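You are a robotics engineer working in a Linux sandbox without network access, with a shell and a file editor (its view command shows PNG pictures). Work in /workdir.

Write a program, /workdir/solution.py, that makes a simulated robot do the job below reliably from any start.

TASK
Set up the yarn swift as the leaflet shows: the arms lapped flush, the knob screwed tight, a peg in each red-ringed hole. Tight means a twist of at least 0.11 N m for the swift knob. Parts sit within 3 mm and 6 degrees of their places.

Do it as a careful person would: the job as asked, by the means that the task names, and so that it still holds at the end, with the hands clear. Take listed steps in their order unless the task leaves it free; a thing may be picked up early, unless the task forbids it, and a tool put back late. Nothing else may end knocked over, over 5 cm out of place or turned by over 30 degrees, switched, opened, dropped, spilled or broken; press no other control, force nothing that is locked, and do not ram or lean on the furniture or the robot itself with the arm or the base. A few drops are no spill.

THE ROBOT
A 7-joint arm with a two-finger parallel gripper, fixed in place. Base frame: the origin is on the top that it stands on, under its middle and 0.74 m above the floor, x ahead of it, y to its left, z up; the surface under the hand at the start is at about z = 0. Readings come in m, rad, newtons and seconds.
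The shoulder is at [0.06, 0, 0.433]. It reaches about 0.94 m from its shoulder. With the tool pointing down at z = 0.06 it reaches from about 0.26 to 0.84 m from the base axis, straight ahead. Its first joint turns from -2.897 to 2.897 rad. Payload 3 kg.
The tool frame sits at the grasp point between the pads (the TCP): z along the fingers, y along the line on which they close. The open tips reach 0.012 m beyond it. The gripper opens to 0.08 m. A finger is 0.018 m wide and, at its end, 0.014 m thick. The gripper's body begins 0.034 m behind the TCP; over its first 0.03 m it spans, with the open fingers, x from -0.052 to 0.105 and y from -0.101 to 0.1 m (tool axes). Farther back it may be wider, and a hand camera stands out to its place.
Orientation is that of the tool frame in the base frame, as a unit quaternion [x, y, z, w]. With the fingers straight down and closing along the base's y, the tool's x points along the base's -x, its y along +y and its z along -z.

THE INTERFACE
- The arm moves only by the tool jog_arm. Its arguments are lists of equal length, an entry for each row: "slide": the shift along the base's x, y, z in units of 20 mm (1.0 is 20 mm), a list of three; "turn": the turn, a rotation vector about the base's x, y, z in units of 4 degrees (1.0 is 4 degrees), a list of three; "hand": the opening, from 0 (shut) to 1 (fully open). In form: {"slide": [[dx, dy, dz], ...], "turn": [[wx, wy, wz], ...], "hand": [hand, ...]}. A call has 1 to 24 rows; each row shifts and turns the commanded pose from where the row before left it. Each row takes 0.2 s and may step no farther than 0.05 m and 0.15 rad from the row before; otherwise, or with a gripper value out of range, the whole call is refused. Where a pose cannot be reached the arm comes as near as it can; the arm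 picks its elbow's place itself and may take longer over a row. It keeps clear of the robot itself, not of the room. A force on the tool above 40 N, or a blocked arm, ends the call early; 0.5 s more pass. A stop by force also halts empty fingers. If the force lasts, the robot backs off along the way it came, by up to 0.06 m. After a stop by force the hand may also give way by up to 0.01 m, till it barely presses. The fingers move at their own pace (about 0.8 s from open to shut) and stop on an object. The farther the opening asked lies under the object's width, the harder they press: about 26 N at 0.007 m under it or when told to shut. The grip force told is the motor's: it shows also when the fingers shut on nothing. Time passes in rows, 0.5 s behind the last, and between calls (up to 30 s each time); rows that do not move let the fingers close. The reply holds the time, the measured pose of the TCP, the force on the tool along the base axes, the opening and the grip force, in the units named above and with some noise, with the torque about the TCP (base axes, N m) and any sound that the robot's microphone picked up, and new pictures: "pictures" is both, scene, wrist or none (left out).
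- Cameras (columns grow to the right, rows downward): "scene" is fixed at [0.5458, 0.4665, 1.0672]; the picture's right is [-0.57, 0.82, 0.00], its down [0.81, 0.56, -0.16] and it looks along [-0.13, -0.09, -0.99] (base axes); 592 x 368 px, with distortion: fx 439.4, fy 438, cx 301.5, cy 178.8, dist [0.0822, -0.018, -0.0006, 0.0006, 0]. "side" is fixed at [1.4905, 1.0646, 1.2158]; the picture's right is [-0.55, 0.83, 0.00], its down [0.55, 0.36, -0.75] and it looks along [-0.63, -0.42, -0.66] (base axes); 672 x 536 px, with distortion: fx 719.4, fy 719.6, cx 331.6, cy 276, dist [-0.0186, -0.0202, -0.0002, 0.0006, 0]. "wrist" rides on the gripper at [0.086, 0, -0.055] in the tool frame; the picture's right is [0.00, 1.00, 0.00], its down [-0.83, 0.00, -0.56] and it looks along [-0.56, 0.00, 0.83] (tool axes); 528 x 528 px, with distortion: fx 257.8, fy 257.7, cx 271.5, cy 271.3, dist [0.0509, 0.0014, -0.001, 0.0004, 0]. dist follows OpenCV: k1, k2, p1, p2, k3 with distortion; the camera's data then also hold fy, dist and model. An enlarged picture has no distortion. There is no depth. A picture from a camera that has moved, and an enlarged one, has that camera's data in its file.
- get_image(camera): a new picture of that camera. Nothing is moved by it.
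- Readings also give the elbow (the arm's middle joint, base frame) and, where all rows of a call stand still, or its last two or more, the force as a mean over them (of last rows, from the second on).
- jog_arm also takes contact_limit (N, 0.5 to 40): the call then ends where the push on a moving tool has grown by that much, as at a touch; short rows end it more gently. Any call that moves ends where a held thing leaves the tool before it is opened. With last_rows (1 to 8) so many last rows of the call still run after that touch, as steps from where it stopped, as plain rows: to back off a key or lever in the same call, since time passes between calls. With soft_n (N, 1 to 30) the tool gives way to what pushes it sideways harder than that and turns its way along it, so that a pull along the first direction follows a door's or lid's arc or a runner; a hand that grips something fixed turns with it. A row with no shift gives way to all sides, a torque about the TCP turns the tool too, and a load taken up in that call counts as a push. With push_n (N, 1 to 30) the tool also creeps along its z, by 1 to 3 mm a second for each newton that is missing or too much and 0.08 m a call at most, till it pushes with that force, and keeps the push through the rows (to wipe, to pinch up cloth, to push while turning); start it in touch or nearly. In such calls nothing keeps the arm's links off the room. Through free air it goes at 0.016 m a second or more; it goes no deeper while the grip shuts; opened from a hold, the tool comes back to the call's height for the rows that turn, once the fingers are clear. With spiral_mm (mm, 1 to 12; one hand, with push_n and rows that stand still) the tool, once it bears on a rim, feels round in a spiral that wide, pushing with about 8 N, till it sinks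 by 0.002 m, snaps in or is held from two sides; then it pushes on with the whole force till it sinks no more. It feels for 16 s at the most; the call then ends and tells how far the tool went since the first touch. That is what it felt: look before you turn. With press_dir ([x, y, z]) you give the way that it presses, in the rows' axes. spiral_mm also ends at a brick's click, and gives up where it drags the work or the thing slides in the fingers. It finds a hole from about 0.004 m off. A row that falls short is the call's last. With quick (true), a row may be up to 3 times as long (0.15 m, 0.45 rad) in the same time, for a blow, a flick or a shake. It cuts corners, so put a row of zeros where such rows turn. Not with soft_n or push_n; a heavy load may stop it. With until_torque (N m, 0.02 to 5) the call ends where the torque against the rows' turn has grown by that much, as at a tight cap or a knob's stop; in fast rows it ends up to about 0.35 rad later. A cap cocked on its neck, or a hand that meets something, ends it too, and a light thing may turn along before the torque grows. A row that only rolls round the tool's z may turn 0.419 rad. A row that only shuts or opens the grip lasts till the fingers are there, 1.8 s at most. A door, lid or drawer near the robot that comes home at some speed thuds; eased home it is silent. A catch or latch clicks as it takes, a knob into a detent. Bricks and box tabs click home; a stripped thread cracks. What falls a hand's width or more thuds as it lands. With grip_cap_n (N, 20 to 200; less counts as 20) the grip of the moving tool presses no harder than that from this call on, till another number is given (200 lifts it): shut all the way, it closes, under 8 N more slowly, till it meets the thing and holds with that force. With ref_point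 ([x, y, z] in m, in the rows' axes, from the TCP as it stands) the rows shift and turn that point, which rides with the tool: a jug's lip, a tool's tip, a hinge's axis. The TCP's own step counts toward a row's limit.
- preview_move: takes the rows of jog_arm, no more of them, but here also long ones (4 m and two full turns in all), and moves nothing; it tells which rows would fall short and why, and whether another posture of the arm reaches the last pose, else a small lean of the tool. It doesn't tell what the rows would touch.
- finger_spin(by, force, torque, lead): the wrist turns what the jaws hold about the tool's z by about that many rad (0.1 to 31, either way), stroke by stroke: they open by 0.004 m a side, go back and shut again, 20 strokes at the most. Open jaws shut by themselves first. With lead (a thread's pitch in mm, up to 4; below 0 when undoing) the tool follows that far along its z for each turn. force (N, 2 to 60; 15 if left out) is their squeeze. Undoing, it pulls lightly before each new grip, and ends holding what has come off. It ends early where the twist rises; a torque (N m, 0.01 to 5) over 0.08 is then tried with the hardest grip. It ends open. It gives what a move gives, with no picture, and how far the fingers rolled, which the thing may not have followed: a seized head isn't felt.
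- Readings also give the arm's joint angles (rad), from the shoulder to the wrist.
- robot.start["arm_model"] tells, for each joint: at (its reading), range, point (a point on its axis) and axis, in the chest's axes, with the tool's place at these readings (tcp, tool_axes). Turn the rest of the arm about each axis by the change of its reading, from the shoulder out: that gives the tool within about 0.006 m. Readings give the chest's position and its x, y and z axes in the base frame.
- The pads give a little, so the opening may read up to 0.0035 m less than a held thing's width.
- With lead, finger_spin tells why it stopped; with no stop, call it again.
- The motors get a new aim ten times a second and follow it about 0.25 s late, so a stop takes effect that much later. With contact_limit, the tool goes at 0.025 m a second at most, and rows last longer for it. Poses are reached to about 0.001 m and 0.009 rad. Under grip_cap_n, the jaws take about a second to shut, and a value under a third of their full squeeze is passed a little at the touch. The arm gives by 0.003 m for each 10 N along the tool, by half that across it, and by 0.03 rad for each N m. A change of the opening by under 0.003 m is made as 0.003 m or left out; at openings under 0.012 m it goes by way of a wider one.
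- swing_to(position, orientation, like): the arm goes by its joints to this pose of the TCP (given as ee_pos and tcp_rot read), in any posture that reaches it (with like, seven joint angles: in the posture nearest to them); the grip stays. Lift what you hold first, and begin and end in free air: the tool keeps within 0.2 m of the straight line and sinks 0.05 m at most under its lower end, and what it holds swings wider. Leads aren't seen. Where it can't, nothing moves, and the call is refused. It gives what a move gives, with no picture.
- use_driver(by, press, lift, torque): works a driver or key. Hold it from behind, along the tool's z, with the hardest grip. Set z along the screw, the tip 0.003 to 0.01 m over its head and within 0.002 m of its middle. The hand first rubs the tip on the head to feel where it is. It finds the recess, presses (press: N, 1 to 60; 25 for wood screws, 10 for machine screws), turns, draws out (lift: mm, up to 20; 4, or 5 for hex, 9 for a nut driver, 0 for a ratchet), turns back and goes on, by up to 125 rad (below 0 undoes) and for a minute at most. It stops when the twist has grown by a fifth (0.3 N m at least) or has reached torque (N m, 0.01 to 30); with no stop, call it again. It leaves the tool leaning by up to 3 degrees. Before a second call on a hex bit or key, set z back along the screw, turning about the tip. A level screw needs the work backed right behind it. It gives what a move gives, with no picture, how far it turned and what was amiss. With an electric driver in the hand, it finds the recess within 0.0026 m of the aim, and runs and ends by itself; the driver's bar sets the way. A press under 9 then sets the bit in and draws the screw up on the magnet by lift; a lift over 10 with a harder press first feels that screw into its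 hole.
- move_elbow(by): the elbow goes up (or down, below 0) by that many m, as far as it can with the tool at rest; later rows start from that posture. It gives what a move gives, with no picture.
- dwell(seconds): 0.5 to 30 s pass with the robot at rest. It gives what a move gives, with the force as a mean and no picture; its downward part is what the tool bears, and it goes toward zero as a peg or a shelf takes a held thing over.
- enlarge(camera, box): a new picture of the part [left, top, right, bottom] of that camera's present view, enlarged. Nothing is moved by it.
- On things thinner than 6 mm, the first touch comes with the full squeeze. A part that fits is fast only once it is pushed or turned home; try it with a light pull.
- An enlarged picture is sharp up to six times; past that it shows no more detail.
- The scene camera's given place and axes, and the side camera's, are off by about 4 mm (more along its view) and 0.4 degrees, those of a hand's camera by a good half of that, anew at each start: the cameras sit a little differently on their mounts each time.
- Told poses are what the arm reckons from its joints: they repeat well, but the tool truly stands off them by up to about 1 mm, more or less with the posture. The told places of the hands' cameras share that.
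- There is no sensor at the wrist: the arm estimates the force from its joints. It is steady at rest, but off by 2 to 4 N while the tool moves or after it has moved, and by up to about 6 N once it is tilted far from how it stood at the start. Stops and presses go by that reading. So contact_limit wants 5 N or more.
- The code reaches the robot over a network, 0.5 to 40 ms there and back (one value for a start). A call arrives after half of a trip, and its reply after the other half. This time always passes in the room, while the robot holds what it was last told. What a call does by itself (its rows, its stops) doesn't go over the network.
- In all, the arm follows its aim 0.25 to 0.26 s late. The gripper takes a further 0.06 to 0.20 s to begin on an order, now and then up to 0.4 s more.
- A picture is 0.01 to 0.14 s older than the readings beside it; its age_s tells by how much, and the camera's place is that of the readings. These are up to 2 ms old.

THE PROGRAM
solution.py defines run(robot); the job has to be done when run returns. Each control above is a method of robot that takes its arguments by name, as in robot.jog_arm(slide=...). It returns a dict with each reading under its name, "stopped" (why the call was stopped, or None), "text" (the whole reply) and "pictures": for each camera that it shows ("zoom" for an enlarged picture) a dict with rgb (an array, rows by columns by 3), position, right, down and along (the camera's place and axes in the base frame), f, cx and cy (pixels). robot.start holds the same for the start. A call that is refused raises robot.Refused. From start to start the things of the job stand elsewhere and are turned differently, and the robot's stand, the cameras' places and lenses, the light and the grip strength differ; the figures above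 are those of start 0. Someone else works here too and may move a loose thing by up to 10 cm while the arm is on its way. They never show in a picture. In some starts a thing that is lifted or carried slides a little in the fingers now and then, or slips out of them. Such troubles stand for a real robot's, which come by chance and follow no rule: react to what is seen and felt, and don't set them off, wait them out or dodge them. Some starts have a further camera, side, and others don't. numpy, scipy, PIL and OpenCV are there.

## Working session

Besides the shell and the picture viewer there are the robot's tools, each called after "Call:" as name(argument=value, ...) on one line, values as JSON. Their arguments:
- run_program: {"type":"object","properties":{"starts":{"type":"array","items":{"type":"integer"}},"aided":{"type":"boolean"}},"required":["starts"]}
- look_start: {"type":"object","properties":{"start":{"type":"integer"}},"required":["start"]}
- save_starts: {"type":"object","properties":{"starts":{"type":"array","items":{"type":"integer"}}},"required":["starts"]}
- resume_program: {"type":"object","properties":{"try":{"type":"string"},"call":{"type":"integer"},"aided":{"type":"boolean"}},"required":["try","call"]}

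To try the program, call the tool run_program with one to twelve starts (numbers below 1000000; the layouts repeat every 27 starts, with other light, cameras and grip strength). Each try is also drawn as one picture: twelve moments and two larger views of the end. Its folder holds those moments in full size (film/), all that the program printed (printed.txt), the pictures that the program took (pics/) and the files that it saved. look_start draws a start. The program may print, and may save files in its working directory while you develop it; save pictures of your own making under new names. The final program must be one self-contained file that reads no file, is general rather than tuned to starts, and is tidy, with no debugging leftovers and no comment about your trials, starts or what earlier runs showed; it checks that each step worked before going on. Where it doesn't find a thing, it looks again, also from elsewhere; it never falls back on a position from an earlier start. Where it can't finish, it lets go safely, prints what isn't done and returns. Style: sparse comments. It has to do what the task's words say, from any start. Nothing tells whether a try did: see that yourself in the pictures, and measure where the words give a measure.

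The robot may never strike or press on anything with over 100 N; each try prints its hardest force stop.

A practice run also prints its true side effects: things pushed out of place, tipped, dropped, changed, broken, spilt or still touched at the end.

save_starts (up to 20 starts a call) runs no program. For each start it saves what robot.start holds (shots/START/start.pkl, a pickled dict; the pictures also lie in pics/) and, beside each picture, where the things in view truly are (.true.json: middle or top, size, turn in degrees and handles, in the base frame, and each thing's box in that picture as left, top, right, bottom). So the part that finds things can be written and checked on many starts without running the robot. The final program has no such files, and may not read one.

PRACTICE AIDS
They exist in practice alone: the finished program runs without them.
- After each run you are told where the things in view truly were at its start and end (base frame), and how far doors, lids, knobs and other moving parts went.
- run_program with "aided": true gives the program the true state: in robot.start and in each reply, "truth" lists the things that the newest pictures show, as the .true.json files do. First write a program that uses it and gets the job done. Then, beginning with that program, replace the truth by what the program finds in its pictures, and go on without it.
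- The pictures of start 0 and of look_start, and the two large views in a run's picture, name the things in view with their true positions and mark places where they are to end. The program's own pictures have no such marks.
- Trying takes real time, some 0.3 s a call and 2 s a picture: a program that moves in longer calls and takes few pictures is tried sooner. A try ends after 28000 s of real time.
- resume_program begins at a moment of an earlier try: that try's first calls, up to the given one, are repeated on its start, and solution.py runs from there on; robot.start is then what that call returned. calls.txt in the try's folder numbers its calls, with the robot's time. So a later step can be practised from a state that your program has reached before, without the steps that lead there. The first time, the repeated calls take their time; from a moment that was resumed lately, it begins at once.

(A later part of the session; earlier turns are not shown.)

```bash
cd /workdir/dev; wc -l src/*.py; cat src/a_head.py src/b_parts.py
```

```text
   78 src/a_head.py
  107 src/b_parts.py
  227 src/c_view.py
  127 src/d_body.py
  136 src/e_hand.py
   94 src/f_bench.py
  277 src/g_scout.py
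  270 src/h_job.py
 1316 total
"""Sets up the yarn swift: thrust ring, two lapped arms, knob and four pegs on the foot."""
from copy import copy
from itertools import product

import cv2
import numpy as np
from scipy.ndimage import maximum_filter1d
from scipy.spatial import Delaunay, cKDTree
from scipy.spatial.transform import Rotation

UP = np.array([0.0, 0.0, 1.0])
FLAT = np.array([1.0, 1.0, 0.0])
SHOULDER = np.array([0.06, 0.0, 0.433])


class Trouble(Exception):
    """A step that could not be done."""


class Dropped(Trouble):
    """The held part has left the fingers."""


# ---------------------------------------------------------------- geometry

def turn(vector):
    return Rotation.from_rotvec(vector).as_matrix()


def heading(angle):
    return np.array([np.cos(angle), np.sin(angle), 0.0])


def bearing(vector):
    return np.arctan2(vector[..., 1], vector[..., 0])


def wrap(angle, period=2 * np.pi):
    return (angle + period / 2) % period - period / 2


def length(vector):
    return np.linalg.norm(vector, axis=-1)


def ramp(x, zero, one):
    return np.clip((x - zero) / (one - zero), 0, 1)


class Frame:
    """A rigid placement; calling it carries points into the parent's axes."""

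    def __init__(self, p=(0, 0, 0), R=np.eye(3)):
        self.p, self.R = np.array(p, float), np.array(R, float)

    def __call__(self, points):
        return np.asarray(points) @ self.R.T + self.p

    def __matmul__(self, other):
        return Frame(self(other.p), self.R @ other.R)

    def inverse(self):
        return Frame(-self.p @ self.R, self.R.T)


def upright(p, yaw=0.0):
    return Frame(p, turn(UP * yaw))


def lathe(*profile, at=0.0):
    angles = np.arange(48) * np.pi / 24
    return np.array([(at + r * np.cos(a), r * np.sin(a), z) for r, z in profile for a in angles])


def block(xs, ys, zs, pitch=np.inf):
    spans = [np.linspace(a, b, max(2, int(np.ceil(abs(b - a) / pitch)) + 1)) for a, b in (xs, ys, zs)]
    return np.array(list(product(*spans)))


# ---------------------------------------------------------------- the kit

class Shape:
    """Convex pieces, each with its colour: solids make the outline, marks lie on them."""

    def __init__(self, solids, marks=()):
        self.solids, self.marks = list(solids), list(marks)


class Pattern:
    """Spots that must (1), should (0.5) or must not (-1) show a colour, and the turns to try."""

    def __init__(self, terms, period=0.0, turns=1):
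        self.terms, self.yaws = terms, np.arange(turns) * period / turns


def circle(radius, z, at=0.0, every=4):
    return lathe((radius, z), at=at)[::every]


def grid(xs, ys, zs):
    return np.array(list(product(xs, ys, zs)), float)


def hub_marks(notch_up):
    shoulders = [(None, block((x, x), (-0.012, 0.012), (0.018, 0.018))) for x in (-NOTCH, NOTCH)]
    return [(None, lathe((0.0056, 0.009 if notch_up else 0.018)))] + shoulders * notch_up


def arm_shape(notch_up):
    width, face = (-0.0149, 0.0149), 0.009 if notch_up else 0.018
    return Shape([('wood', block((-0.19, -NOTCH), width, (0, 0.018), 0.02)),
                  ('wood', block((NOTCH, 0.19), width, (0, 0.018), 0.02)),
                  ('wood', block((-NOTCH, NOTCH), width, (face - 0.009, face)))],
                 hub_marks(notch_up)
                 + [('red', lathe((0.0119, 0.0186), at=x)) for x in (-PEG_RADIUS, PEG_RADIUS)]
                 + [(None, lathe((0.0043, 0.018), at=x)) for x in (-0.17, -0.11, 0.11, 0.17)])


def board(xs, heights):
    """Points on the leaning leaflet, from the middle of its lower edge."""
    return np.array([(x, 0.585 * z, z) for x in xs for z in heights])


PEG_RADIUS, NOTCH, LEAFLET_TOP = 0.14, 0.0154, 0.265
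RING_SEAT, ARM_SEAT, CROSS_TOP, KNOB_SEAT, THREAD_START, SPINDLE_TOP = 0.040, 0.049, 0.067, 0.068, 0.0753, 0.082
TENON, RACK_SEAT = 0.015, 0.009
RACK_SLOTS = (-0.0675, -0.0225, 0.0225, 0.0675)
THREAD_PITCH_MM, KNOB_TORQUE = 1.25, 0.2

FOOT = Shape([('wood', lathe((0.0702, 0.0084), (0.0699, 0.018), (0.0674, 0.0208))),
              ('wood', lathe((0.022, 0.03), (0.022, RING_SEAT)))])
RING = Shape([('brass', lathe((0.019, 0), (0.02, 0.001), (0.02, 0.008), (0.019, 0.009)))],
             [(None, lathe((0.0056, 0.009)))])
KNOB = Shape([('red', lathe((0.011, 0.005), (0.017, 0.0078), (0.017, 0.0223), (0.016, 0.0252), (0.0148, 0.0263))),
              ('red', lathe((0.0112, 0), (0.0112, 0.008)))])
PEG = Shape([('bluish', lathe((0.008, TENON), (0.008, 0.076))),
             (None, lathe((0.0055, 0.0822), (0.009, 0.0873), (0.009, 0.0926), (0.0081, 0.094), (0.0031, 0.0974))),
             (None, lathe((0.0028, 0), (0.004, 0.001), (0.004, TENON)))])
SEATED_PEG = Shape(PEG.solids[:2])
LOWER_ARM, UPPER_ARM = arm_shape(True), arm_shape(False)
LEAFLET = Shape([('paper', board((-0.21, 0.21), (0, LEAFLET_TOP)))])

FOOT_PATTERN = Pattern([('dark wood', 1, np.vstack([circle(r, 0.024, every=3) for r in (0.035, 0.05, 0.06)])),
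                        ('dark wood', -1, circle(0.08, 0.014, every=2)),
                        ('table', 0.5, circle(0.088, 0.01, every=2))])
RING_PATTERN = Pattern([('brass', 1, circle(0.015, 0.009)), ('brass', -1, circle(0.027, 0.005))])
KNOB_PATTERN = Pattern([('red', 1, circle(0.011, 0.018)), ('red', 1, circle(0.002, 0.018, every=12)),
                        ('red', -1, circle(0.03, 0.014)), ('table', 0.5, circle(0.034, 0.014))])
ARM_PATTERN = Pattern([('wood', 1, grid([-0.182, -0.09, -0.06, -0.03, 0.03, 0.06, 0.09, 0.182], [-0.008, 0.008], [0.018])),
                       ('dark wood', -1, grid([-0.09, -0.05, 0.05, 0.09], [0], [0.018])),
                       ('reddish', 1, np.vstack([circle(0.008, 0.018, x, 8) for x in (-PEG_RADIUS, PEG_RADIUS)])),
                       ('table', 1, grid(np.linspace(-0.18, 0.18, 7), [-0.028, 0.028], [0.009]))], np.pi, 120)
RACK_PATTERN = Pattern([('blue', 1, grid(RACK_SLOTS, [0], [0.035, 0.055, 0.075, 0.097])),
                        ('table', -1, grid(np.linspace(-0.09, 0.09, 7), [-0.01, 0.01], [0.024]))], np.pi, 60)
LEAFLET_PATTERN = Pattern([('paper', 1, board(np.linspace(-0.195, 0.195, 9), [0.015, 0.07, 0.13, 0.19, 0.25])),
                           ('bare', -1, board(np.linspace(-0.195, 0.195, 9), [0.015, 0.07, 0.13, 0.19, 0.25])),
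                           ('paper', -1, np.vstack([board([-0.23, 0.23], [0.015, 0.07, 0.13, 0.19, 0.25]),
                                                    board(np.linspace(-0.195, 0.195, 5), [0.285])])),
                           ('bare', 1, grid(np.linspace(-0.195, 0.195, 9), [-0.018], [0]))], 2 * np.pi, 120)


class Kind:
    """A part's looks and bulk; it is gripped across `width`, aiming at `middle`, from `height`."""

    def __init__(self, shape, pattern, bulk, width=0.0, middle=0.0, height=0.0, offset=0.0, turns=24):
        self.shape, self.pattern, self.bulk = shape, pattern, bulk
        self.box = np.array([bulk.min(0), bulk.max(0)])
        self.width, self.middle, self.height, self.offset, self.turns = width, middle, height, offset, turns


ARM_BULK = block((-0.19, 0.19), (-0.015, 0.015), (0, 0.018), 0.018)
PEG_BULK = lathe(*[(0.009, z) for z in (0.015, 0.035, 0.055, 0.075, 0.093)])[::6]
LEAFLET_BULK = np.vstack([board(np.linspace(-0.21, 0.21, 18), np.linspace(0, LEAFLET_TOP, 12)),
                          block((-0.21, 0.21), (0.193, 0.193), (0, 0.2), 0.05)])
ARMS, PEGS = ('lower arm', 'upper arm'), ('peg 1', 'peg 2', 'peg 3', 'peg 4')
HUBS = {'lower arm': Shape([], hub_marks(True)), 'upper arm': Shape([], hub_marks(False))}
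KINDS = {
    'foot': Kind(FOOT, FOOT_PATTERN, lathe((0.07, 0.02), (0.046, 0.021), (0.022, RING_SEAT), (0.005, SPINDLE_TOP))[::2]),
    'rack': Kind(None, RACK_PATTERN, block((-0.1, 0.1), (-0.018, 0.018), (0.01, 0.024), 0.015)),
    'ring': Kind(RING, RING_PATTERN, lathe((0.02, 0), (0.02, 0.009))[::4], 0.04, 0.0045, 0.0137),
    'knob': Kind(KNOB, KNOB_PATTERN, lathe((0.011, 0), (0.017, 0.026))[::4], 0.034, 0.015, 0.02),
    'lower arm': Kind(LOWER_ARM, ARM_PATTERN, ARM_BULK, 0.03, 0.009, 0.0145, 0.033, 2),
    'upper arm': Kind(UPPER_ARM, ARM_PATTERN, ARM_BULK, 0.03, 0.009, 0.0145, 0.033, 2),
    **dict.fromkeys(PEGS, Kind(PEG, None, PEG_BULK, 0.016, 0.069, 0.069)),
}
```

```bash
cd /workdir/dev; cat src/c_view.py src/d_body.py
```

```text
# ---------------------------------------------------------------- pictures

def chroma(rgb):
    log = np.log(cv2.GaussianBlur(rgb.astype(np.float32), (0, 0), 0.8) + 6)
    return np.dstack([log[..., 0] - log[..., 1], log[..., 1] - log[..., 2], log.mean(2)])


def table_tone(tones):
    """The commonest cool, bright colour among these samples."""
    tones = tones[tones[:, 2] > 3.9]
    bins = np.arange(-0.6, 0.6, 0.02)
    count = cv2.GaussianBlur(np.histogram2d(tones[:, 0], tones[:, 1], bins)[0], (0, 0), 1.5)
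    middles = bins[:-1] + 0.01
    peak = np.unravel_index(np.argmax(count * np.exp(-8 * np.add.outer(middles, middles))), count.shape)
    return np.median(tones[length(tones[:, :2] - middles[list(peak)]) < 0.06], axis=0)


def sample(image, pixels):
    pixels = np.clip(pixels, -9, 9999).astype(np.float32)
    return cv2.remap(image, pixels[..., 0], pixels[..., 1], cv2.INTER_LINEAR)


class View:
    """An undistorted picture with its camera; `seen` is zero where something hides the view."""

    def __init__(self, picture, camera, tone):
        self.camera, self.tone = camera, tone
        self.f = np.array([picture['f'], picture.get('fy', picture['f'])])
        self.c = np.array([picture['cx'], picture['cy']])
        self.rgb = picture['rgb'].astype(np.float32)
        self.seen = np.ones(self.rgb.shape[:2], np.float32)
        if picture.get('dist') is not None:
            lens = np.array([[self.f[0], 0, self.c[0]], [0, self.f[1], self.c[1]], [0, 0, 1]])
            self.rgb, self.seen = (cv2.undistort(image, lens, np.array(picture['dist']))
                                   for image in (self.rgb, self.seen))
        self.whole = cv2.erode(np.float32(self.seen > 0.99), np.ones((5, 5)), borderValue=0)
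        self.seen = self.whole.copy()
        self.colours = {}

    def project(self, points, shift=Frame()):
        local = (self.camera @ shift).inverse()(points)
        return local[..., :2] / np.maximum(local[..., 2:], 1e-3) * self.f + self.c

    def depth(self, points):
        return (points - self.camera.p) @ self.camera.R[:, 2]

    def zoom(self, points):
        """Pixels to the metre at these points."""
        return self.f[0] / max(np.median(self.depth(points)), 0.05)

    def hull(self, points):
        """The corners of the outline of a convex body, in order."""
        points = points[self.depth(points) > 0.012]
        if len(points) < 3:
            return points[:0]
        return points[cv2.convexHull(np.float32(self.project(points)), returnPoints=False)[:, 0]]

    def cover(self, points):
        mask = np.zeros(self.seen.shape, np.float32)
        corners = self.hull(points)
        if len(corners):
            cv2.fillConvexPoly(mask, np.int32(np.round(self.project(corners))), 1.0)
        return mask

    def hide(self, points, rim=4):
        self.seen = self.seen * (1 - cv2.dilate(self.cover(points), np.ones((2 * rim + 1,) * 2)))

    def colour(self, name):
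        """How far each pixel belongs to a material, from 0 to 1."""
        if not self.colours:
            red, yellow, bright = cv2.split(np.float32(chroma(self.rgb) - self.tone))
            strength, hue = np.hypot(red, yellow), np.degrees(np.arctan2(yellow, red))
            warm = ramp(strength, 0.12, 0.24) * ramp(hue, 18, 30) * ramp(hue, 95, 80)
            brass = ramp(yellow, 0.25, 0.4) * ramp(hue, 55, 62) * ramp(hue, 110, 100)
            self.colours = {
                'table': ramp(strength, 0.16, 0.08) * ramp(bright, -1.3, -1.0),
                'bare': ramp(red, 0.06, 0.03) * ramp(strength, 0.16, 0.1) * ramp(bright, -0.8, -0.5),
                'paper': ramp(red, 0.03, 0.06) * ramp(strength, 0.26, 0.18) * ramp(bright, -0.55, -0.3),
                'wood': warm,
                'dark wood': warm * ramp(red, 0.26, 0.34) * ramp(hue, 58, 52),
                'brass': brass,
                'red': ramp(red - abs(yellow) * 1.5, 0.05, 0.25),
                'reddish': ramp(red - yellow, 0.04, 0.16) * ramp(strength, 0.15, 0.3),
                'blue': ramp(-red - yellow, 0.12, 0.28),
                'bluish': ramp(-red - yellow - 0.15 * np.clip(bright, -1, 0), 0.04, 0.24),
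            }
        return self.colours[name]

    def outline(self, shape, frame):
        """Visible points on the outline of a shape: (colour, points in its axes, outward normals)."""
        bodies = [frame(points) for _, points in shape.solids]
        covers = [self.cover(body) for body in bodies] if len(bodies) > 1 else []
        for k, (colour, points) in enumerate(shape.solids + shape.marks):
            corners = self.hull(frame(points))
            if len(corners) < 2:
                continue
            corners = np.vstack([corners, corners[:1]])
            sides = np.diff(self.project(corners), axis=0)
            run = np.r_[0, np.cumsum(length(sides))]
            spots = np.arange(0.5, run[-1], max(np.clip(run[-1] / 60, 2, 6), run[-1] / 3000))
            side = np.searchsorted(run, spots) - 1
            near = 1 / self.depth(corners)
            share = (spots - run[side]) / (run[side + 1] - run[side])
            share = share * near[side + 1] / (share * near[side + 1] + (1 - share) * near[side])
            points = corners[side] + share[:, None] * (corners[side + 1] - corners[side])
            normals = sides[side, ::-1] * [1, -1] / length(sides[side])[:, None]
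            pixels = self.project(points)[None]
            keep = sample(self.seen, pixels)[0] > 0.99
            if k < len(covers):
                others = np.max(covers[:k] + covers[k + 1:], axis=0)
                keep &= sample(others, pixels + 2.5 * normals)[0] < 0.5
            if keep.any():
                yield colour, frame.inverse()(points[keep]), normals[keep]

    def edges(self, points, normals, colour, reach, shift=Frame()):
        """Along each normal, the edge where the colour ends (any edge, without a colour)."""
        pixels, zoom = self.project(points, shift), self.zoom(points)
        reach, deep = np.clip(reach * zoom, 2, 90), int(max(4, 0.0024 * zoom))
        count = int(2 * reach) + 1
        steps = np.arange(-count - deep - 4, count + deep + 5) / 2
        line = pixels[:, None] + steps[:, None] * normals[:, None]
        across = 1.2 * normals[:, None, ::-1] * [1, -1]
        profile = sum(sample(self.rgb, line + k * across) for k in (-1, 0, 1)) / 3
        jump = length(np.roll(profile, 2, 1) - np.roll(profile, -2, 1))[:, 2:-2]
        steps, line = steps[2:-2], line[:, 2:-2]
        before, after = np.roll(jump, 1, 1), np.roll(jump, -1, 1)
        floor = np.maximum(3 + 2 * np.percentile(jump, 25), 0.25 * maximum_filter1d(jump, 2 * deep + 1))
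        score = (jump >= before) * (jump > after) * (jump > floor) * jump / (jump + 20)
        score *= (sample(self.seen, line) > 0.99) * (abs(steps) <= count / 2) * np.exp(-0.5 * (steps / reach) ** 2)
        if colour:
            share = cv2.blur(sample(self.colour(colour), line), (5, 1))
            inside = np.roll(maximum_filter1d(share, deep - 1), deep // 2 + 3, 1)
            outside = np.roll(share, -6, 1)
            score *= (inside > 0.3) * (inside - 0.85 * np.minimum(inside, outside))
        best = np.arange(len(pixels)), np.argmax(score, axis=1)
        bend = np.minimum(before[best] - 2 * jump[best] + after[best], -1e-6)
        offset = steps[best[1]] + 0.25 * np.clip((before[best] - after[best]) / bend, -2, 2)
        return pixels + offset[:, None] * normals, score[best] > 0

    def match(self, shape, frame, within=0.0004):
        """The share of a shape's outline that lies on edges, as a mean over its visible pieces."""
        shares = []
        for colour, points, normals in self.outline(shape, frame):
            points = frame(points)
            found, good = self.edges(points, normals, colour, 2.5 * within)
            if len(points) >= 8:
                shares.append(np.mean(good & (length(found - self.project(points)) < max(1, within * self.zoom(points)))))
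        return np.mean(shares) if shares else 0.0


def fit(views, shape, guess, slack, reach, axes=np.eye(3), camera_slack=np.zeros(6)):
    """Lay a shape's outline on the edges in the views.

    slack is how far it may shift and turn along the axes. Returns its frame, the share of the
    outline that lies on edges, and the shift of the camera that explains the views best.
    """
    scale = np.r_[slack, camera_slack]
    free = np.flatnonzero(scale)

    def placed(state):
        d = state * scale
        return (Frame(guess.p + axes @ d[:3], turn(axes @ d[3:6]) @ guess.R),
                Frame(d[6:9], turn(d[9:])))

    def misses(state):
        frame, shift = placed(state)
        return np.concatenate([((view.project(frame(points), shift) - found) * normals).sum(1) / blur
                               for view, points, normals, found, blur in marks])

    state = np.zeros(12)
    for span in np.geomspace(reach, 0.0005, 7):
        frame, shift = placed(state)
        marks, shown = [], 0
        for view in views:
            for colour, points, normals in view.outline(shape, frame):
                found, good = view.edges(frame(points), normals, colour, span, shift)
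                blur = np.hypot(0.35, 1e-4 * view.zoom(frame(points)))
                marks.append((view, points[good], normals[good], found[good], blur))
                shown += len(points)
        if sum(len(mark[1]) for mark in marks) < 12:
            return guess, 0.0, Frame()
        for _ in range(3):
            miss = misses(state)
            slope = np.column_stack([(misses(state + step) - miss) / 1e-3 for step in np.eye(12)[free] * 1e-3])
            weight = min(1, 40 * len(views) / len(miss)) / (1 + (miss / max(1.5, 1.5 * np.median(abs(miss)))) ** 2) ** 2
            state[free] -= np.linalg.solve(slope.T * weight @ slope + np.eye(len(free)),
                                           slope.T @ (weight * miss) + state[free])
    frame, shift = placed(state)
    return frame, np.sum(abs(misses(state)) < 2.5) / shown, shift


def ground_plan(view, image, middle, count, cell, z=0.0):
    """The image as seen from straight above, on the level z."""
    axis = np.arange(-count, count + 1) * cell
    points = np.stack(np.meshgrid(axis + middle[0], axis + middle[1], [z], indexing='ij'), -1)[:, :, 0]
    return sample(image * view.seen, view.project(points))


def search(view, pattern, middle, half, cell=0.004):
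    """The best places for a pattern within a square, as (score, frame), the best first."""
    rim = int(max(length(points[:, :2]).max() for _, _, points in pattern.terms) / cell) + 2
    count = int(half / cell)
    size, layers = 2 * count + 1, {}
    best, best_yaw = np.full((size, size), -9.0), np.zeros((size, size))
    for yaw in pattern.yaws:
        terms = []
        for colour, weight, points in pattern.terms:
            total = np.zeros((size, size), np.float32)
            for x, y, z in upright((0, 0, 0), yaw)(points):
                key = colour, round(z, 4)
                if key not in layers:
                    layers[key] = ground_plan(view, 2 * view.colour(colour) - 1, middle, count + rim, cell, z)
                i, j = rim + round(x / cell), rim + round(y / cell)
                total += layers[key][i:i + size, j:j + size]
            terms.append(total * (weight / len(points)) + 1 - abs(weight))
        score = 0.7 * np.min(terms, axis=0) + 0.3 * np.mean(terms, axis=0)
        best_yaw[score > best] = yaw
        best = np.maximum(best, score)
    ranking = best + 0.1 * cv2.blur(best, (3, 3))
    places = []
    for _ in range(4):
        i, j = np.unravel_index(np.argmax(ranking), ranking.shape)
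        places.append((best[i, j], upright(middle * FLAT + np.array([i - count, j - count, 0]) * cell, best_yaw[i, j])))
        cv2.circle(ranking, (int(j), int(i)), int(max(0.04 / cell, rim / 4)), -9.0, -1)
    return places


# ---------------------------------------------------------------- the robot's body
# A pose is [x, y, z, yaw, tilt]: the hand camera looks along yaw; a positive tilt raises it.

def spin(axes, angles):
    return turn(axes * np.asarray(angles)[..., None])


def tool_axes(poses):
    poses = np.asarray(poses)
    return spin(UP, poses[..., 3]) @ np.diag([-1.0, 1.0, -1.0]) @ spin(np.array([0.0, 1.0, 0.0]), poses[..., 4])


def tool_frame(pose):
    return Frame(pose[:3], tool_axes(pose))


def azimuth(poses):
    return bearing(poses[..., :3] - SHOULDER)


def poses_of(points, yaws, tilts):
    """Poses with each yaw counted the way that the wrist can turn."""
    poses = np.zeros(np.shape(yaws) + (5,))
    poses[..., :3], poses[..., 4] = points, tilts
    poses[..., 3] = azimuth(poses) + np.pi / 4 + wrap(yaws - azimuth(poses) - np.pi / 4)
    return poses


def raised(poses, height):
    return poses + np.r_[UP * height, 0, 0]


def within_reach(poses):
    """The poses, moved in or out so far that the elbow is neither folded nor stretched."""
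    poses = np.array(poses)
    along, outward = tool_axes(poses)[..., 2], spin(UP, azimuth(poses))[..., 0]
    flange = poses[..., :3] - 0.207 * along - SHOULDER
    aside = flange - along * (flange * along).sum(-1, keepdims=True)
    wrist = flange - 0.088 * aside / length(aside)[..., None]
    radius = length(wrist * FLAT)
    least, most = (np.sqrt(np.maximum(span ** 2 - wrist[..., 2] ** 2, 0.14 ** 2)) for span in (0.245, 0.712))
    poses[..., :3] += outward * (np.clip(radius, least, most) - radius)[..., None]
    return poses


def glide(start, goal, bulge=None):
    """Poses along a straight way or, with a bulge, along an arc round the base."""
    swing = azimuth(goal) - azimuth(start)
    count = 2 + int(max(length(goal[:3] - start[:3]) / 0.02, abs(goal[3] - start[3]) / 0.12, abs(swing) / 0.05))
    share = np.linspace(0, 1, count)
    poses = np.linspace(start, goal, count)
    if bulge is not None:
        radii = np.linspace(*(length((pose[:3] - SHOULDER) * FLAT) for pose in (start, goal)), count)
        radii += bulge * np.sin(np.pi * share)
        poses[:, :2] = (SHOULDER + radii[:, None] * spin(UP, azimuth(start) + share * swing)[..., 0])[:, :2]
    poses[:, 3] += azimuth(poses) - azimuth(start) - share * swing
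    poses[1:-1] = within_reach(poses)[1:-1]
    return poses


def finger_boxes(opening):
    """Corner pairs of the fingers' boxes, in the tool's axes."""
    gap = opening / 2
    return [np.sort(np.array(box) * [1, side, 1], axis=0) for side in (1, -1)
            for box in (((-0.009, gap, -0.008), (0.009, gap + 0.014, 0.012)),
                        ((-0.011, gap + 0.005, -0.02), (0.011, gap + 0.021, -0.008)),
                        ((-0.011, gap + 0.008, -0.034), (0.011, gap + 0.027, -0.02)))]


HAND_BOXES = [np.array(box) for box in (((-0.032, -0.102, -0.1), (0.032, 0.102, -0.034)),
                                        ((-0.052, -0.04, -0.1), (0.0, 0.04, -0.034)),
                                        ((0.03, -0.025, -0.1), (0.107, 0.025, -0.034)),
                                        ((-0.055, -0.085, -0.165), (0.085, 0.085, -0.1)))]
PALM = block((-0.02, 0.016), (-0.1, 0.1), (-0.045, -0.034))
STAND = np.vstack([block((-0.19, 0.15), (-0.13, 0.21), (0.07, 0.1), 0.03),
                   block((-0.16, -0.1), (0.13, 0.19), (0.1, 0.7), 0.06)])
BASE = lathe((0.09, 0.13), (0.085, 0.16), (0.075, 0.19), (0.065, 0.22), at=SHOULDER[0])[::3]
BALL = Rotation.random(80, 0).apply(UP)


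class Chain:
    """The arm's kinematics, for many postures at once."""

    def __init__(self, start):
        model, chest = start['arm_model'], Frame(start['chest position'], np.transpose(start['chest axes']))
        self.at, self.range = np.array(model['at']), np.array(model['range'])
        self.points, self.axes = chest(model['point']), np.array(model['axis']) @ chest.R.T
        self.axes /= length(self.axes)[:, None]
        self.tool = chest @ Frame(model['tcp'], np.transpose(model['tool_axes']))

    def forward(self, q):
        R, p = np.tile(np.eye(3), (len(q), 1, 1)), np.zeros((len(q), 3))
        points, axes = [], []
        for k in range(7):
            points.append(R @ self.points[k] + p)
            axes.append(R @ self.axes[k])
            R = R @ spin(self.axes[k], q[:, k] - self.at[k])
            p = points[-1] - R @ self.points[k]
        return np.stack(points, 1), np.stack(axes, 1), R @ self.tool.p + p, R @ self.tool.R

    def solve(self, poses):
        """Elbow-up joint angles for the poses, and how far they stay from the joints' ends."""
        around = azimuth(poses)
        q = np.tile([0.0, 0.5, 0.0, 1.9, 0.0, 0.7, 0.0], (len(poses), 1))
        q[:, 0], q[:, 6] = around, around - poses[:, 3]
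        wanted, used = tool_axes(poses), [0, 1, 3, 4, 5, 6]
        for _ in range(9):
            points, axes, p, R = self.forward(q)
            error = np.hstack([poses[:, :3] - p, 0.3 * Rotation.from_matrix(wanted @ R.transpose(0, 2, 1)).as_rotvec()])
            slope = np.concatenate([np.cross(axes, p[:, None] - points), 0.3 * axes], 2)[:, used]
            step = np.linalg.solve(slope @ slope.transpose(0, 2, 1) + 1e-4 * np.eye(6), slope @ error[..., None])[..., 0]
            q[:, used] += step / np.maximum(1, abs(step).max(1, keepdims=True) / 0.6)
        spare = np.minimum(q - self.range[:, 0], self.range[:, 1] - q).min(1)
        return q, np.where(length(error) < 0.001, np.minimum(spare, q[:, 3] - 0.55), -1)

    def limbs(self, q):
        """The links as (from, to, radius), from the wrist to the base."""
        points, axes, p, R = self.forward(q)
        shoulder, elbow, wrist = points[:, 1], points[:, 3], points[:, 4]
        forearm = wrist - 0.384 * axes[:, 4]
        bulge = wrist + 0.075 * axes[:, 5]
        return [(p - 0.17 * R[..., 2], p - 0.25 * R[..., 2], 0.055), (p - 0.207 * R[..., 2], wrist, 0.06),
                (bulge, (forearm + wrist) / 2, 0.06), (forearm, wrist, 0.06),
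                (elbow - 0.05 * axes[:, 3], elbow + 0.05 * axes[:, 3], 0.075),
                (shoulder, points[:, 2], 0.08), (shoulder - 0.3 * UP, shoulder, 0.125)]
```

```bash
cd /workdir/dev; cat src/e_hand.py src/f_bench.py
```

```text
def camera_of(picture):
    axes = np.transpose([picture['right'], picture['down'], picture['along']])
    return Frame(picture['position'], Rotation.from_matrix(axes).as_matrix())


class Hand:
    """Moves the arm and the gripper, and takes the pictures."""

    def __init__(self, robot):
        self.robot, self.state, self.chain = robot, robot.start, Chain(robot.start)
        self.asked, self.width, self.resting = min(self.opening, 0.08), 0.0, True
        self.lens = robot.start['pictures']['wrist']
        self.tool = Frame(robot.start['ee_pos'], self.chain.tool.R)
        self.mount = self.tool.inverse() @ camera_of(self.lens)
        self.wrist_shift, self.scene_shift, self.tone = Frame(), np.zeros(3), None

    @property
    def opening(self):
        return self.state['opening']

    @property
    def pose(self):
        axes = Rotation.from_quat(self.state['tcp_rot']).as_matrix()
        point = np.array(self.state['ee_pos'])
        rough = azimuth(point) - self.state['joint angles'][6]
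        return np.r_[point, rough + wrap(bearing(axes[:, 1]) - np.pi / 2 - rough), np.arcsin(axes[2, 0])]

    def note(self, reply, touch=False):
        """Take in the readings after a move. Returns whether a touch ended it."""
        self.state, self.resting = reply, False
        if self.width and self.opening < self.width - 0.004:
            self.width = 0.0
            raise Dropped('a part slipped out of the fingers')
        if reply['stopped'] and not touch:
            raise Trouble(f'the arm was stopped: {reply["stopped"]}')
        return bool(reply['stopped'])

    def jog(self, poses, **options):
        """One row to each pose. Returns whether a touch ended the call."""
        points = np.vstack([self.state['ee_pos'], poses[:, :3]])
        axes = Rotation.concatenate([Rotation.from_quat(self.state['tcp_rot']), Rotation.from_matrix(tool_axes(poses))])
        reply = self.robot.jog_arm(slide=(np.diff(points, axis=0) / 0.02).tolist(),
                                   turn=((axes[1:] * axes[:-1].inv()).as_rotvec(degrees=True) / 4).tolist(),
                                   hand=[self.asked / 0.08] * len(poses), **options)
        return self.note(reply, 'contact_limit' in options)

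    def swing(self, leg):
        """Cross free air by the joints, in short stretches; this keeps the elbow up."""
        stops = leg[np.linspace(0, len(leg) - 1, 2 + len(leg) // 7).round().astype(int)[1:]]
        for pose, joints in zip(stops, self.chain.solve(stops)[0]):
            try:
                self.note(self.robot.swing_to(position=pose[:3].tolist(), like=joints.tolist(),
                                              orientation=Rotation.from_matrix(tool_axes(pose)).as_quat().tolist()))
            except self.robot.Refused:
                self.follow([pose])

    def follow(self, *legs, step=0.03, **options):
        """Go along the legs, each a list of poses. Returns whether a touch ended the move."""
        rows = [self.pose]
        for leg in legs:
            leg = np.vstack([rows[-1], leg])
            moves = np.diff(leg, axis=0)
            clock = np.r_[0, np.cumsum(np.maximum(length(moves[:, :3]) / step, length(moves[:, 3:]) / 0.12))]
            ticks = np.linspace(0, clock[-1], int(clock[-1]) + 2)[1:]
            rows += [*np.column_stack([np.interp(ticks, clock, column) for column in leg.T]), leg[-1]]
        rows = np.array(rows[1:] + rows[-1:])
        for first in range(0, len(rows), 24):
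            if first and length(self.pose[:3] - rows[first - 1, :3]) > 0.015:
                raise Trouble('the arm could not follow its way')
            if self.jog(rows[first:first + 24], **options):
                return True
        return False

    def move(self, goal, step=0.03, within=0.002):
        for _ in range(3):
            self.follow([goal], step=step)
            if length((self.pose - goal) * [1, 1, 1, 0.1, 0.1]) < within:
                return
        if length(self.pose[:3] - goal[:3]) > 0.003:
            raise Trouble('a pose is out of reach')

    def feel(self, goal, force):
        """Creep toward the goal. Returns whether something stopped the hand before it."""
        return self.follow([goal], step=0.004, contact_limit=force)

    def grip(self, opening):
        self.asked, self.width = opening, 0.0
        for _ in range(2):
            self.jog(np.tile(self.pose, (3, 1)))

    def rest(self):
        if not self.resting:
            self.note(self.robot.dwell(seconds=0.5))
            self.resting = True

    def wrist_view(self, picture):
        self.tool = Frame(self.state['ee_pos'], camera_of(picture).R @ self.mount.R.T)
        if self.tone is None:
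            self.tone = table_tone(chroma(picture['rgb']).reshape(-1, 3))
        view = View(picture, self.tool @ self.mount @ self.wrist_shift, self.tone)
        for body in [PALM] + [block(*box.T) for box in finger_boxes(self.opening)]:
            view.hide(self.tool(body))
        return view

    def look(self):
        self.rest()
        return self.wrist_view(self.robot.get_image(camera='wrist')['pictures']['wrist'])

    def zoom(self, point, radius):
        """An enlarged wrist picture of what lies within the radius of a point."""
        self.rest()
        local = (tool_frame(self.pose) @ self.mount @ self.wrist_shift).inverse()(point)
        size, depth = len(self.lens['rgb']), max(local[2], 0.02)
        half = int(np.clip(self.lens['f'] * radius / depth, 44, size / 2 - 1))
        middle = local[:2] / depth * self.lens['f'] + [self.lens['cx'], self.lens['cy']]
        x, y = np.clip(middle, half, size - half - 1).astype(int).tolist()
        reply = self.robot.enlarge(camera='wrist', box=[x - half, y - half, x + half, y + half])
        return self.wrist_view(reply['pictures']['zoom'])

    def hide_robot(self, view, joints):
        joints = np.array([joints])
        for start, end, radius in self.chain.limbs(joints):
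            view.hide(np.vstack([start + BALL * (radius + 0.015), end + BALL * (radius + 0.015)]))
        tool = Frame(*(part[0] for part in self.chain.forward(joints)[2:]))
        for box in HAND_BOXES + finger_boxes(0.08):
            view.hide(tool(block(*box.T)))
        view.hide(STAND[STAND[:, 2] <= 0.1])

    def overview(self):
        picture = self.robot.get_image(camera='scene')['pictures']['scene']
        view = View(picture, Frame(self.scene_shift) @ camera_of(picture),
                    table_tone(chroma(picture['rgb']).reshape(-1, 3)))
        self.hide_robot(view, self.state['joint angles'])
        return view


# ---------------------------------------------------------------- planning

BLOCKED, HOVER, SPARE_OPENING = 1000.0, 0.085, 0.019
TILTS = (0.0, 0.15, -0.15, 0.3, -0.3, 0.45, -0.45, 0.6)


def crowding(gap):
    return 10 * np.exp(-gap / 0.007) + BLOCKED * (gap < 0.001)


def grasps(kind, frame, tilts=TILTS):
    yaws, tilts = np.meshgrid(bearing(frame.R[:, 0]) + np.arange(kind.turns) * 2 * np.pi / kind.turns, tilts)
    yaws, tilts = yaws.ravel(), tilts.ravel()
    middle = frame.p + UP * kind.middle + kind.offset * spin(UP, yaws)[..., 0]
    height = np.maximum(frame.p[2] + kind.height, 0.012 * np.cos(tilts) + 0.009 * abs(np.sin(tilts)) + 0.0015)
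    along = tool_axes(poses_of(middle, yaws, tilts))[..., 2]
    return poses_of(middle + along * ((height - middle[:, 2]) / along[:, 2])[:, None], yaws, tilts)


def placings(kind, held, seat):
    """The poses that set the held part upright on its seat."""
    yaws = bearing(seat.R[:, 0]) + np.arange(kind.turns) * 2 * np.pi / kind.turns
    tilt = np.arctan2(held.R[0, 2], -held.R[2, 2])
    return poses_of(seat.p - tool_axes(poses_of(seat.p, yaws, tilt)) @ held.p, yaws, tilt)


class Bench:
    """Where things are on the table, and how much room they leave the robot."""

    def __init__(self, chain):
        self.chain, self.at, self.fixtures = chain, {}, [(STAND, 0.005), (BASE, 0.0)]

    def obstacles(self, skip):
        return self.fixtures + [(frame(KINDS[name].bulk), 0.0) for name, frame in self.at.items() if name not in skip]

    def gap(self, points, skip=()):
        return np.min([cKDTree(cloud).query(points)[0] - margin for cloud, margin in self.obstacles(skip)], axis=0)

    def cost(self, poses, opening, skip=(), load=()):
        """For each pose, how near it comes to obstacles, the table and the joints' ends.

        load lists what rides with the tool, as (frame, box).
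        """
        joints, spare = self.chain.solve(poses)
        total = 4 * np.exp(-np.maximum(spare, 0) / 0.06) + BLOCKED * (spare < 0.02)
        axes, limbs = tool_axes(poses), self.chain.limbs(joints)[:5]
        bodies = [(Frame(), box) for box in HAND_BOXES + finger_boxes(opening)] + list(load)
        corners = np.vstack([frame(block(*box.T)) for frame, box in bodies])
        total += BLOCKED * (poses[:, 2] + (axes[:, 2] @ corners.T).min(1) < -0.005)
        for cloud, margin in self.obstacles(skip):
            gap = np.ones(len(poses))
            near = np.flatnonzero((cKDTree(cloud).query(poses[:, :3])[0] < 0.26) & (total < BLOCKED))
            local = (cloud - poses[near, None, :3]) @ axes[near]
            for frame, box in bodies:
                points = frame.inverse()(local)
                gap[near] = np.minimum(gap[near], length(points - np.clip(points, *box)).min(1))
            tall = cloud[cloud[:, 2] > 0.095]
            for start, end, radius in limbs if len(tall) and cloud is not BASE else ():
                span, offset = (end - start)[:, None], tall - start[:, None]
                share = np.clip((offset * span).sum(2) / (span ** 2).sum(2), 0, 1)
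                gap = np.minimum(gap, length(offset - share[..., None] * span).min(1) - radius)
            total += crowding(np.maximum(gap - margin, -0.01))
        return total

    def approach_cost(self, poses, opening, skip=(), load=(), lift=0.03):
        """The cost of coming down to each pose from above."""
        stages = (poses, raised(poses, lift), within_reach(raised(poses, HOVER)))
        return self.cost(np.vstack(stages), opening, skip, load).reshape(3, -1).sum(0) + 12 * abs(poses[:, 4])

    def grasp_costs(self, name, tilts=TILTS):
        kind = KINDS[name]
        return self.approach_cost(grasps(kind, self.at[name], tilts), kind.width + SPARE_OPENING, [name])

    def route(self, start, goal, opening, load, sagged):
        """The legs of the way to the goal: up, across and down, no higher than needed."""
        swing, best = abs(azimuth(goal) - azimuth(start)), (np.inf, None)
        bulges = [None] * bool(swing < 1.5) + [0.0, 0.1, -0.1] * bool(swing > 0.3)
        lowest, climb = max(start[2], goal[2]), 100 if load else 30
        for height in np.unique(np.maximum((0.0, 0.11, 0.14, 0.17, 0.21, 0.26, 0.32, 0.4), lowest)):
            first, second = (within_reach(raised(pose, height - pose[2])) for pose in (start, goal))
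            up, down = glide(start, first), glide(second, goal)
            for extra, bulge in enumerate(bulges):
                total = climb * (height - lowest) + extra
                if total < best[0]:
                    across = glide(first, second, bulge)
                    costs = self.cost(across, opening, load=load + sagged)
                    if costs.max() < BLOCKED:
                        total += costs.sum() + self.cost(np.vstack([up, down]), opening, load=load).sum()
                        best = min(best, (total, (up, across, down)), key=lambda route: route[0])
        if best[1] is None:
            raise Trouble('there is no free way for the arm')
        return best[1]
```

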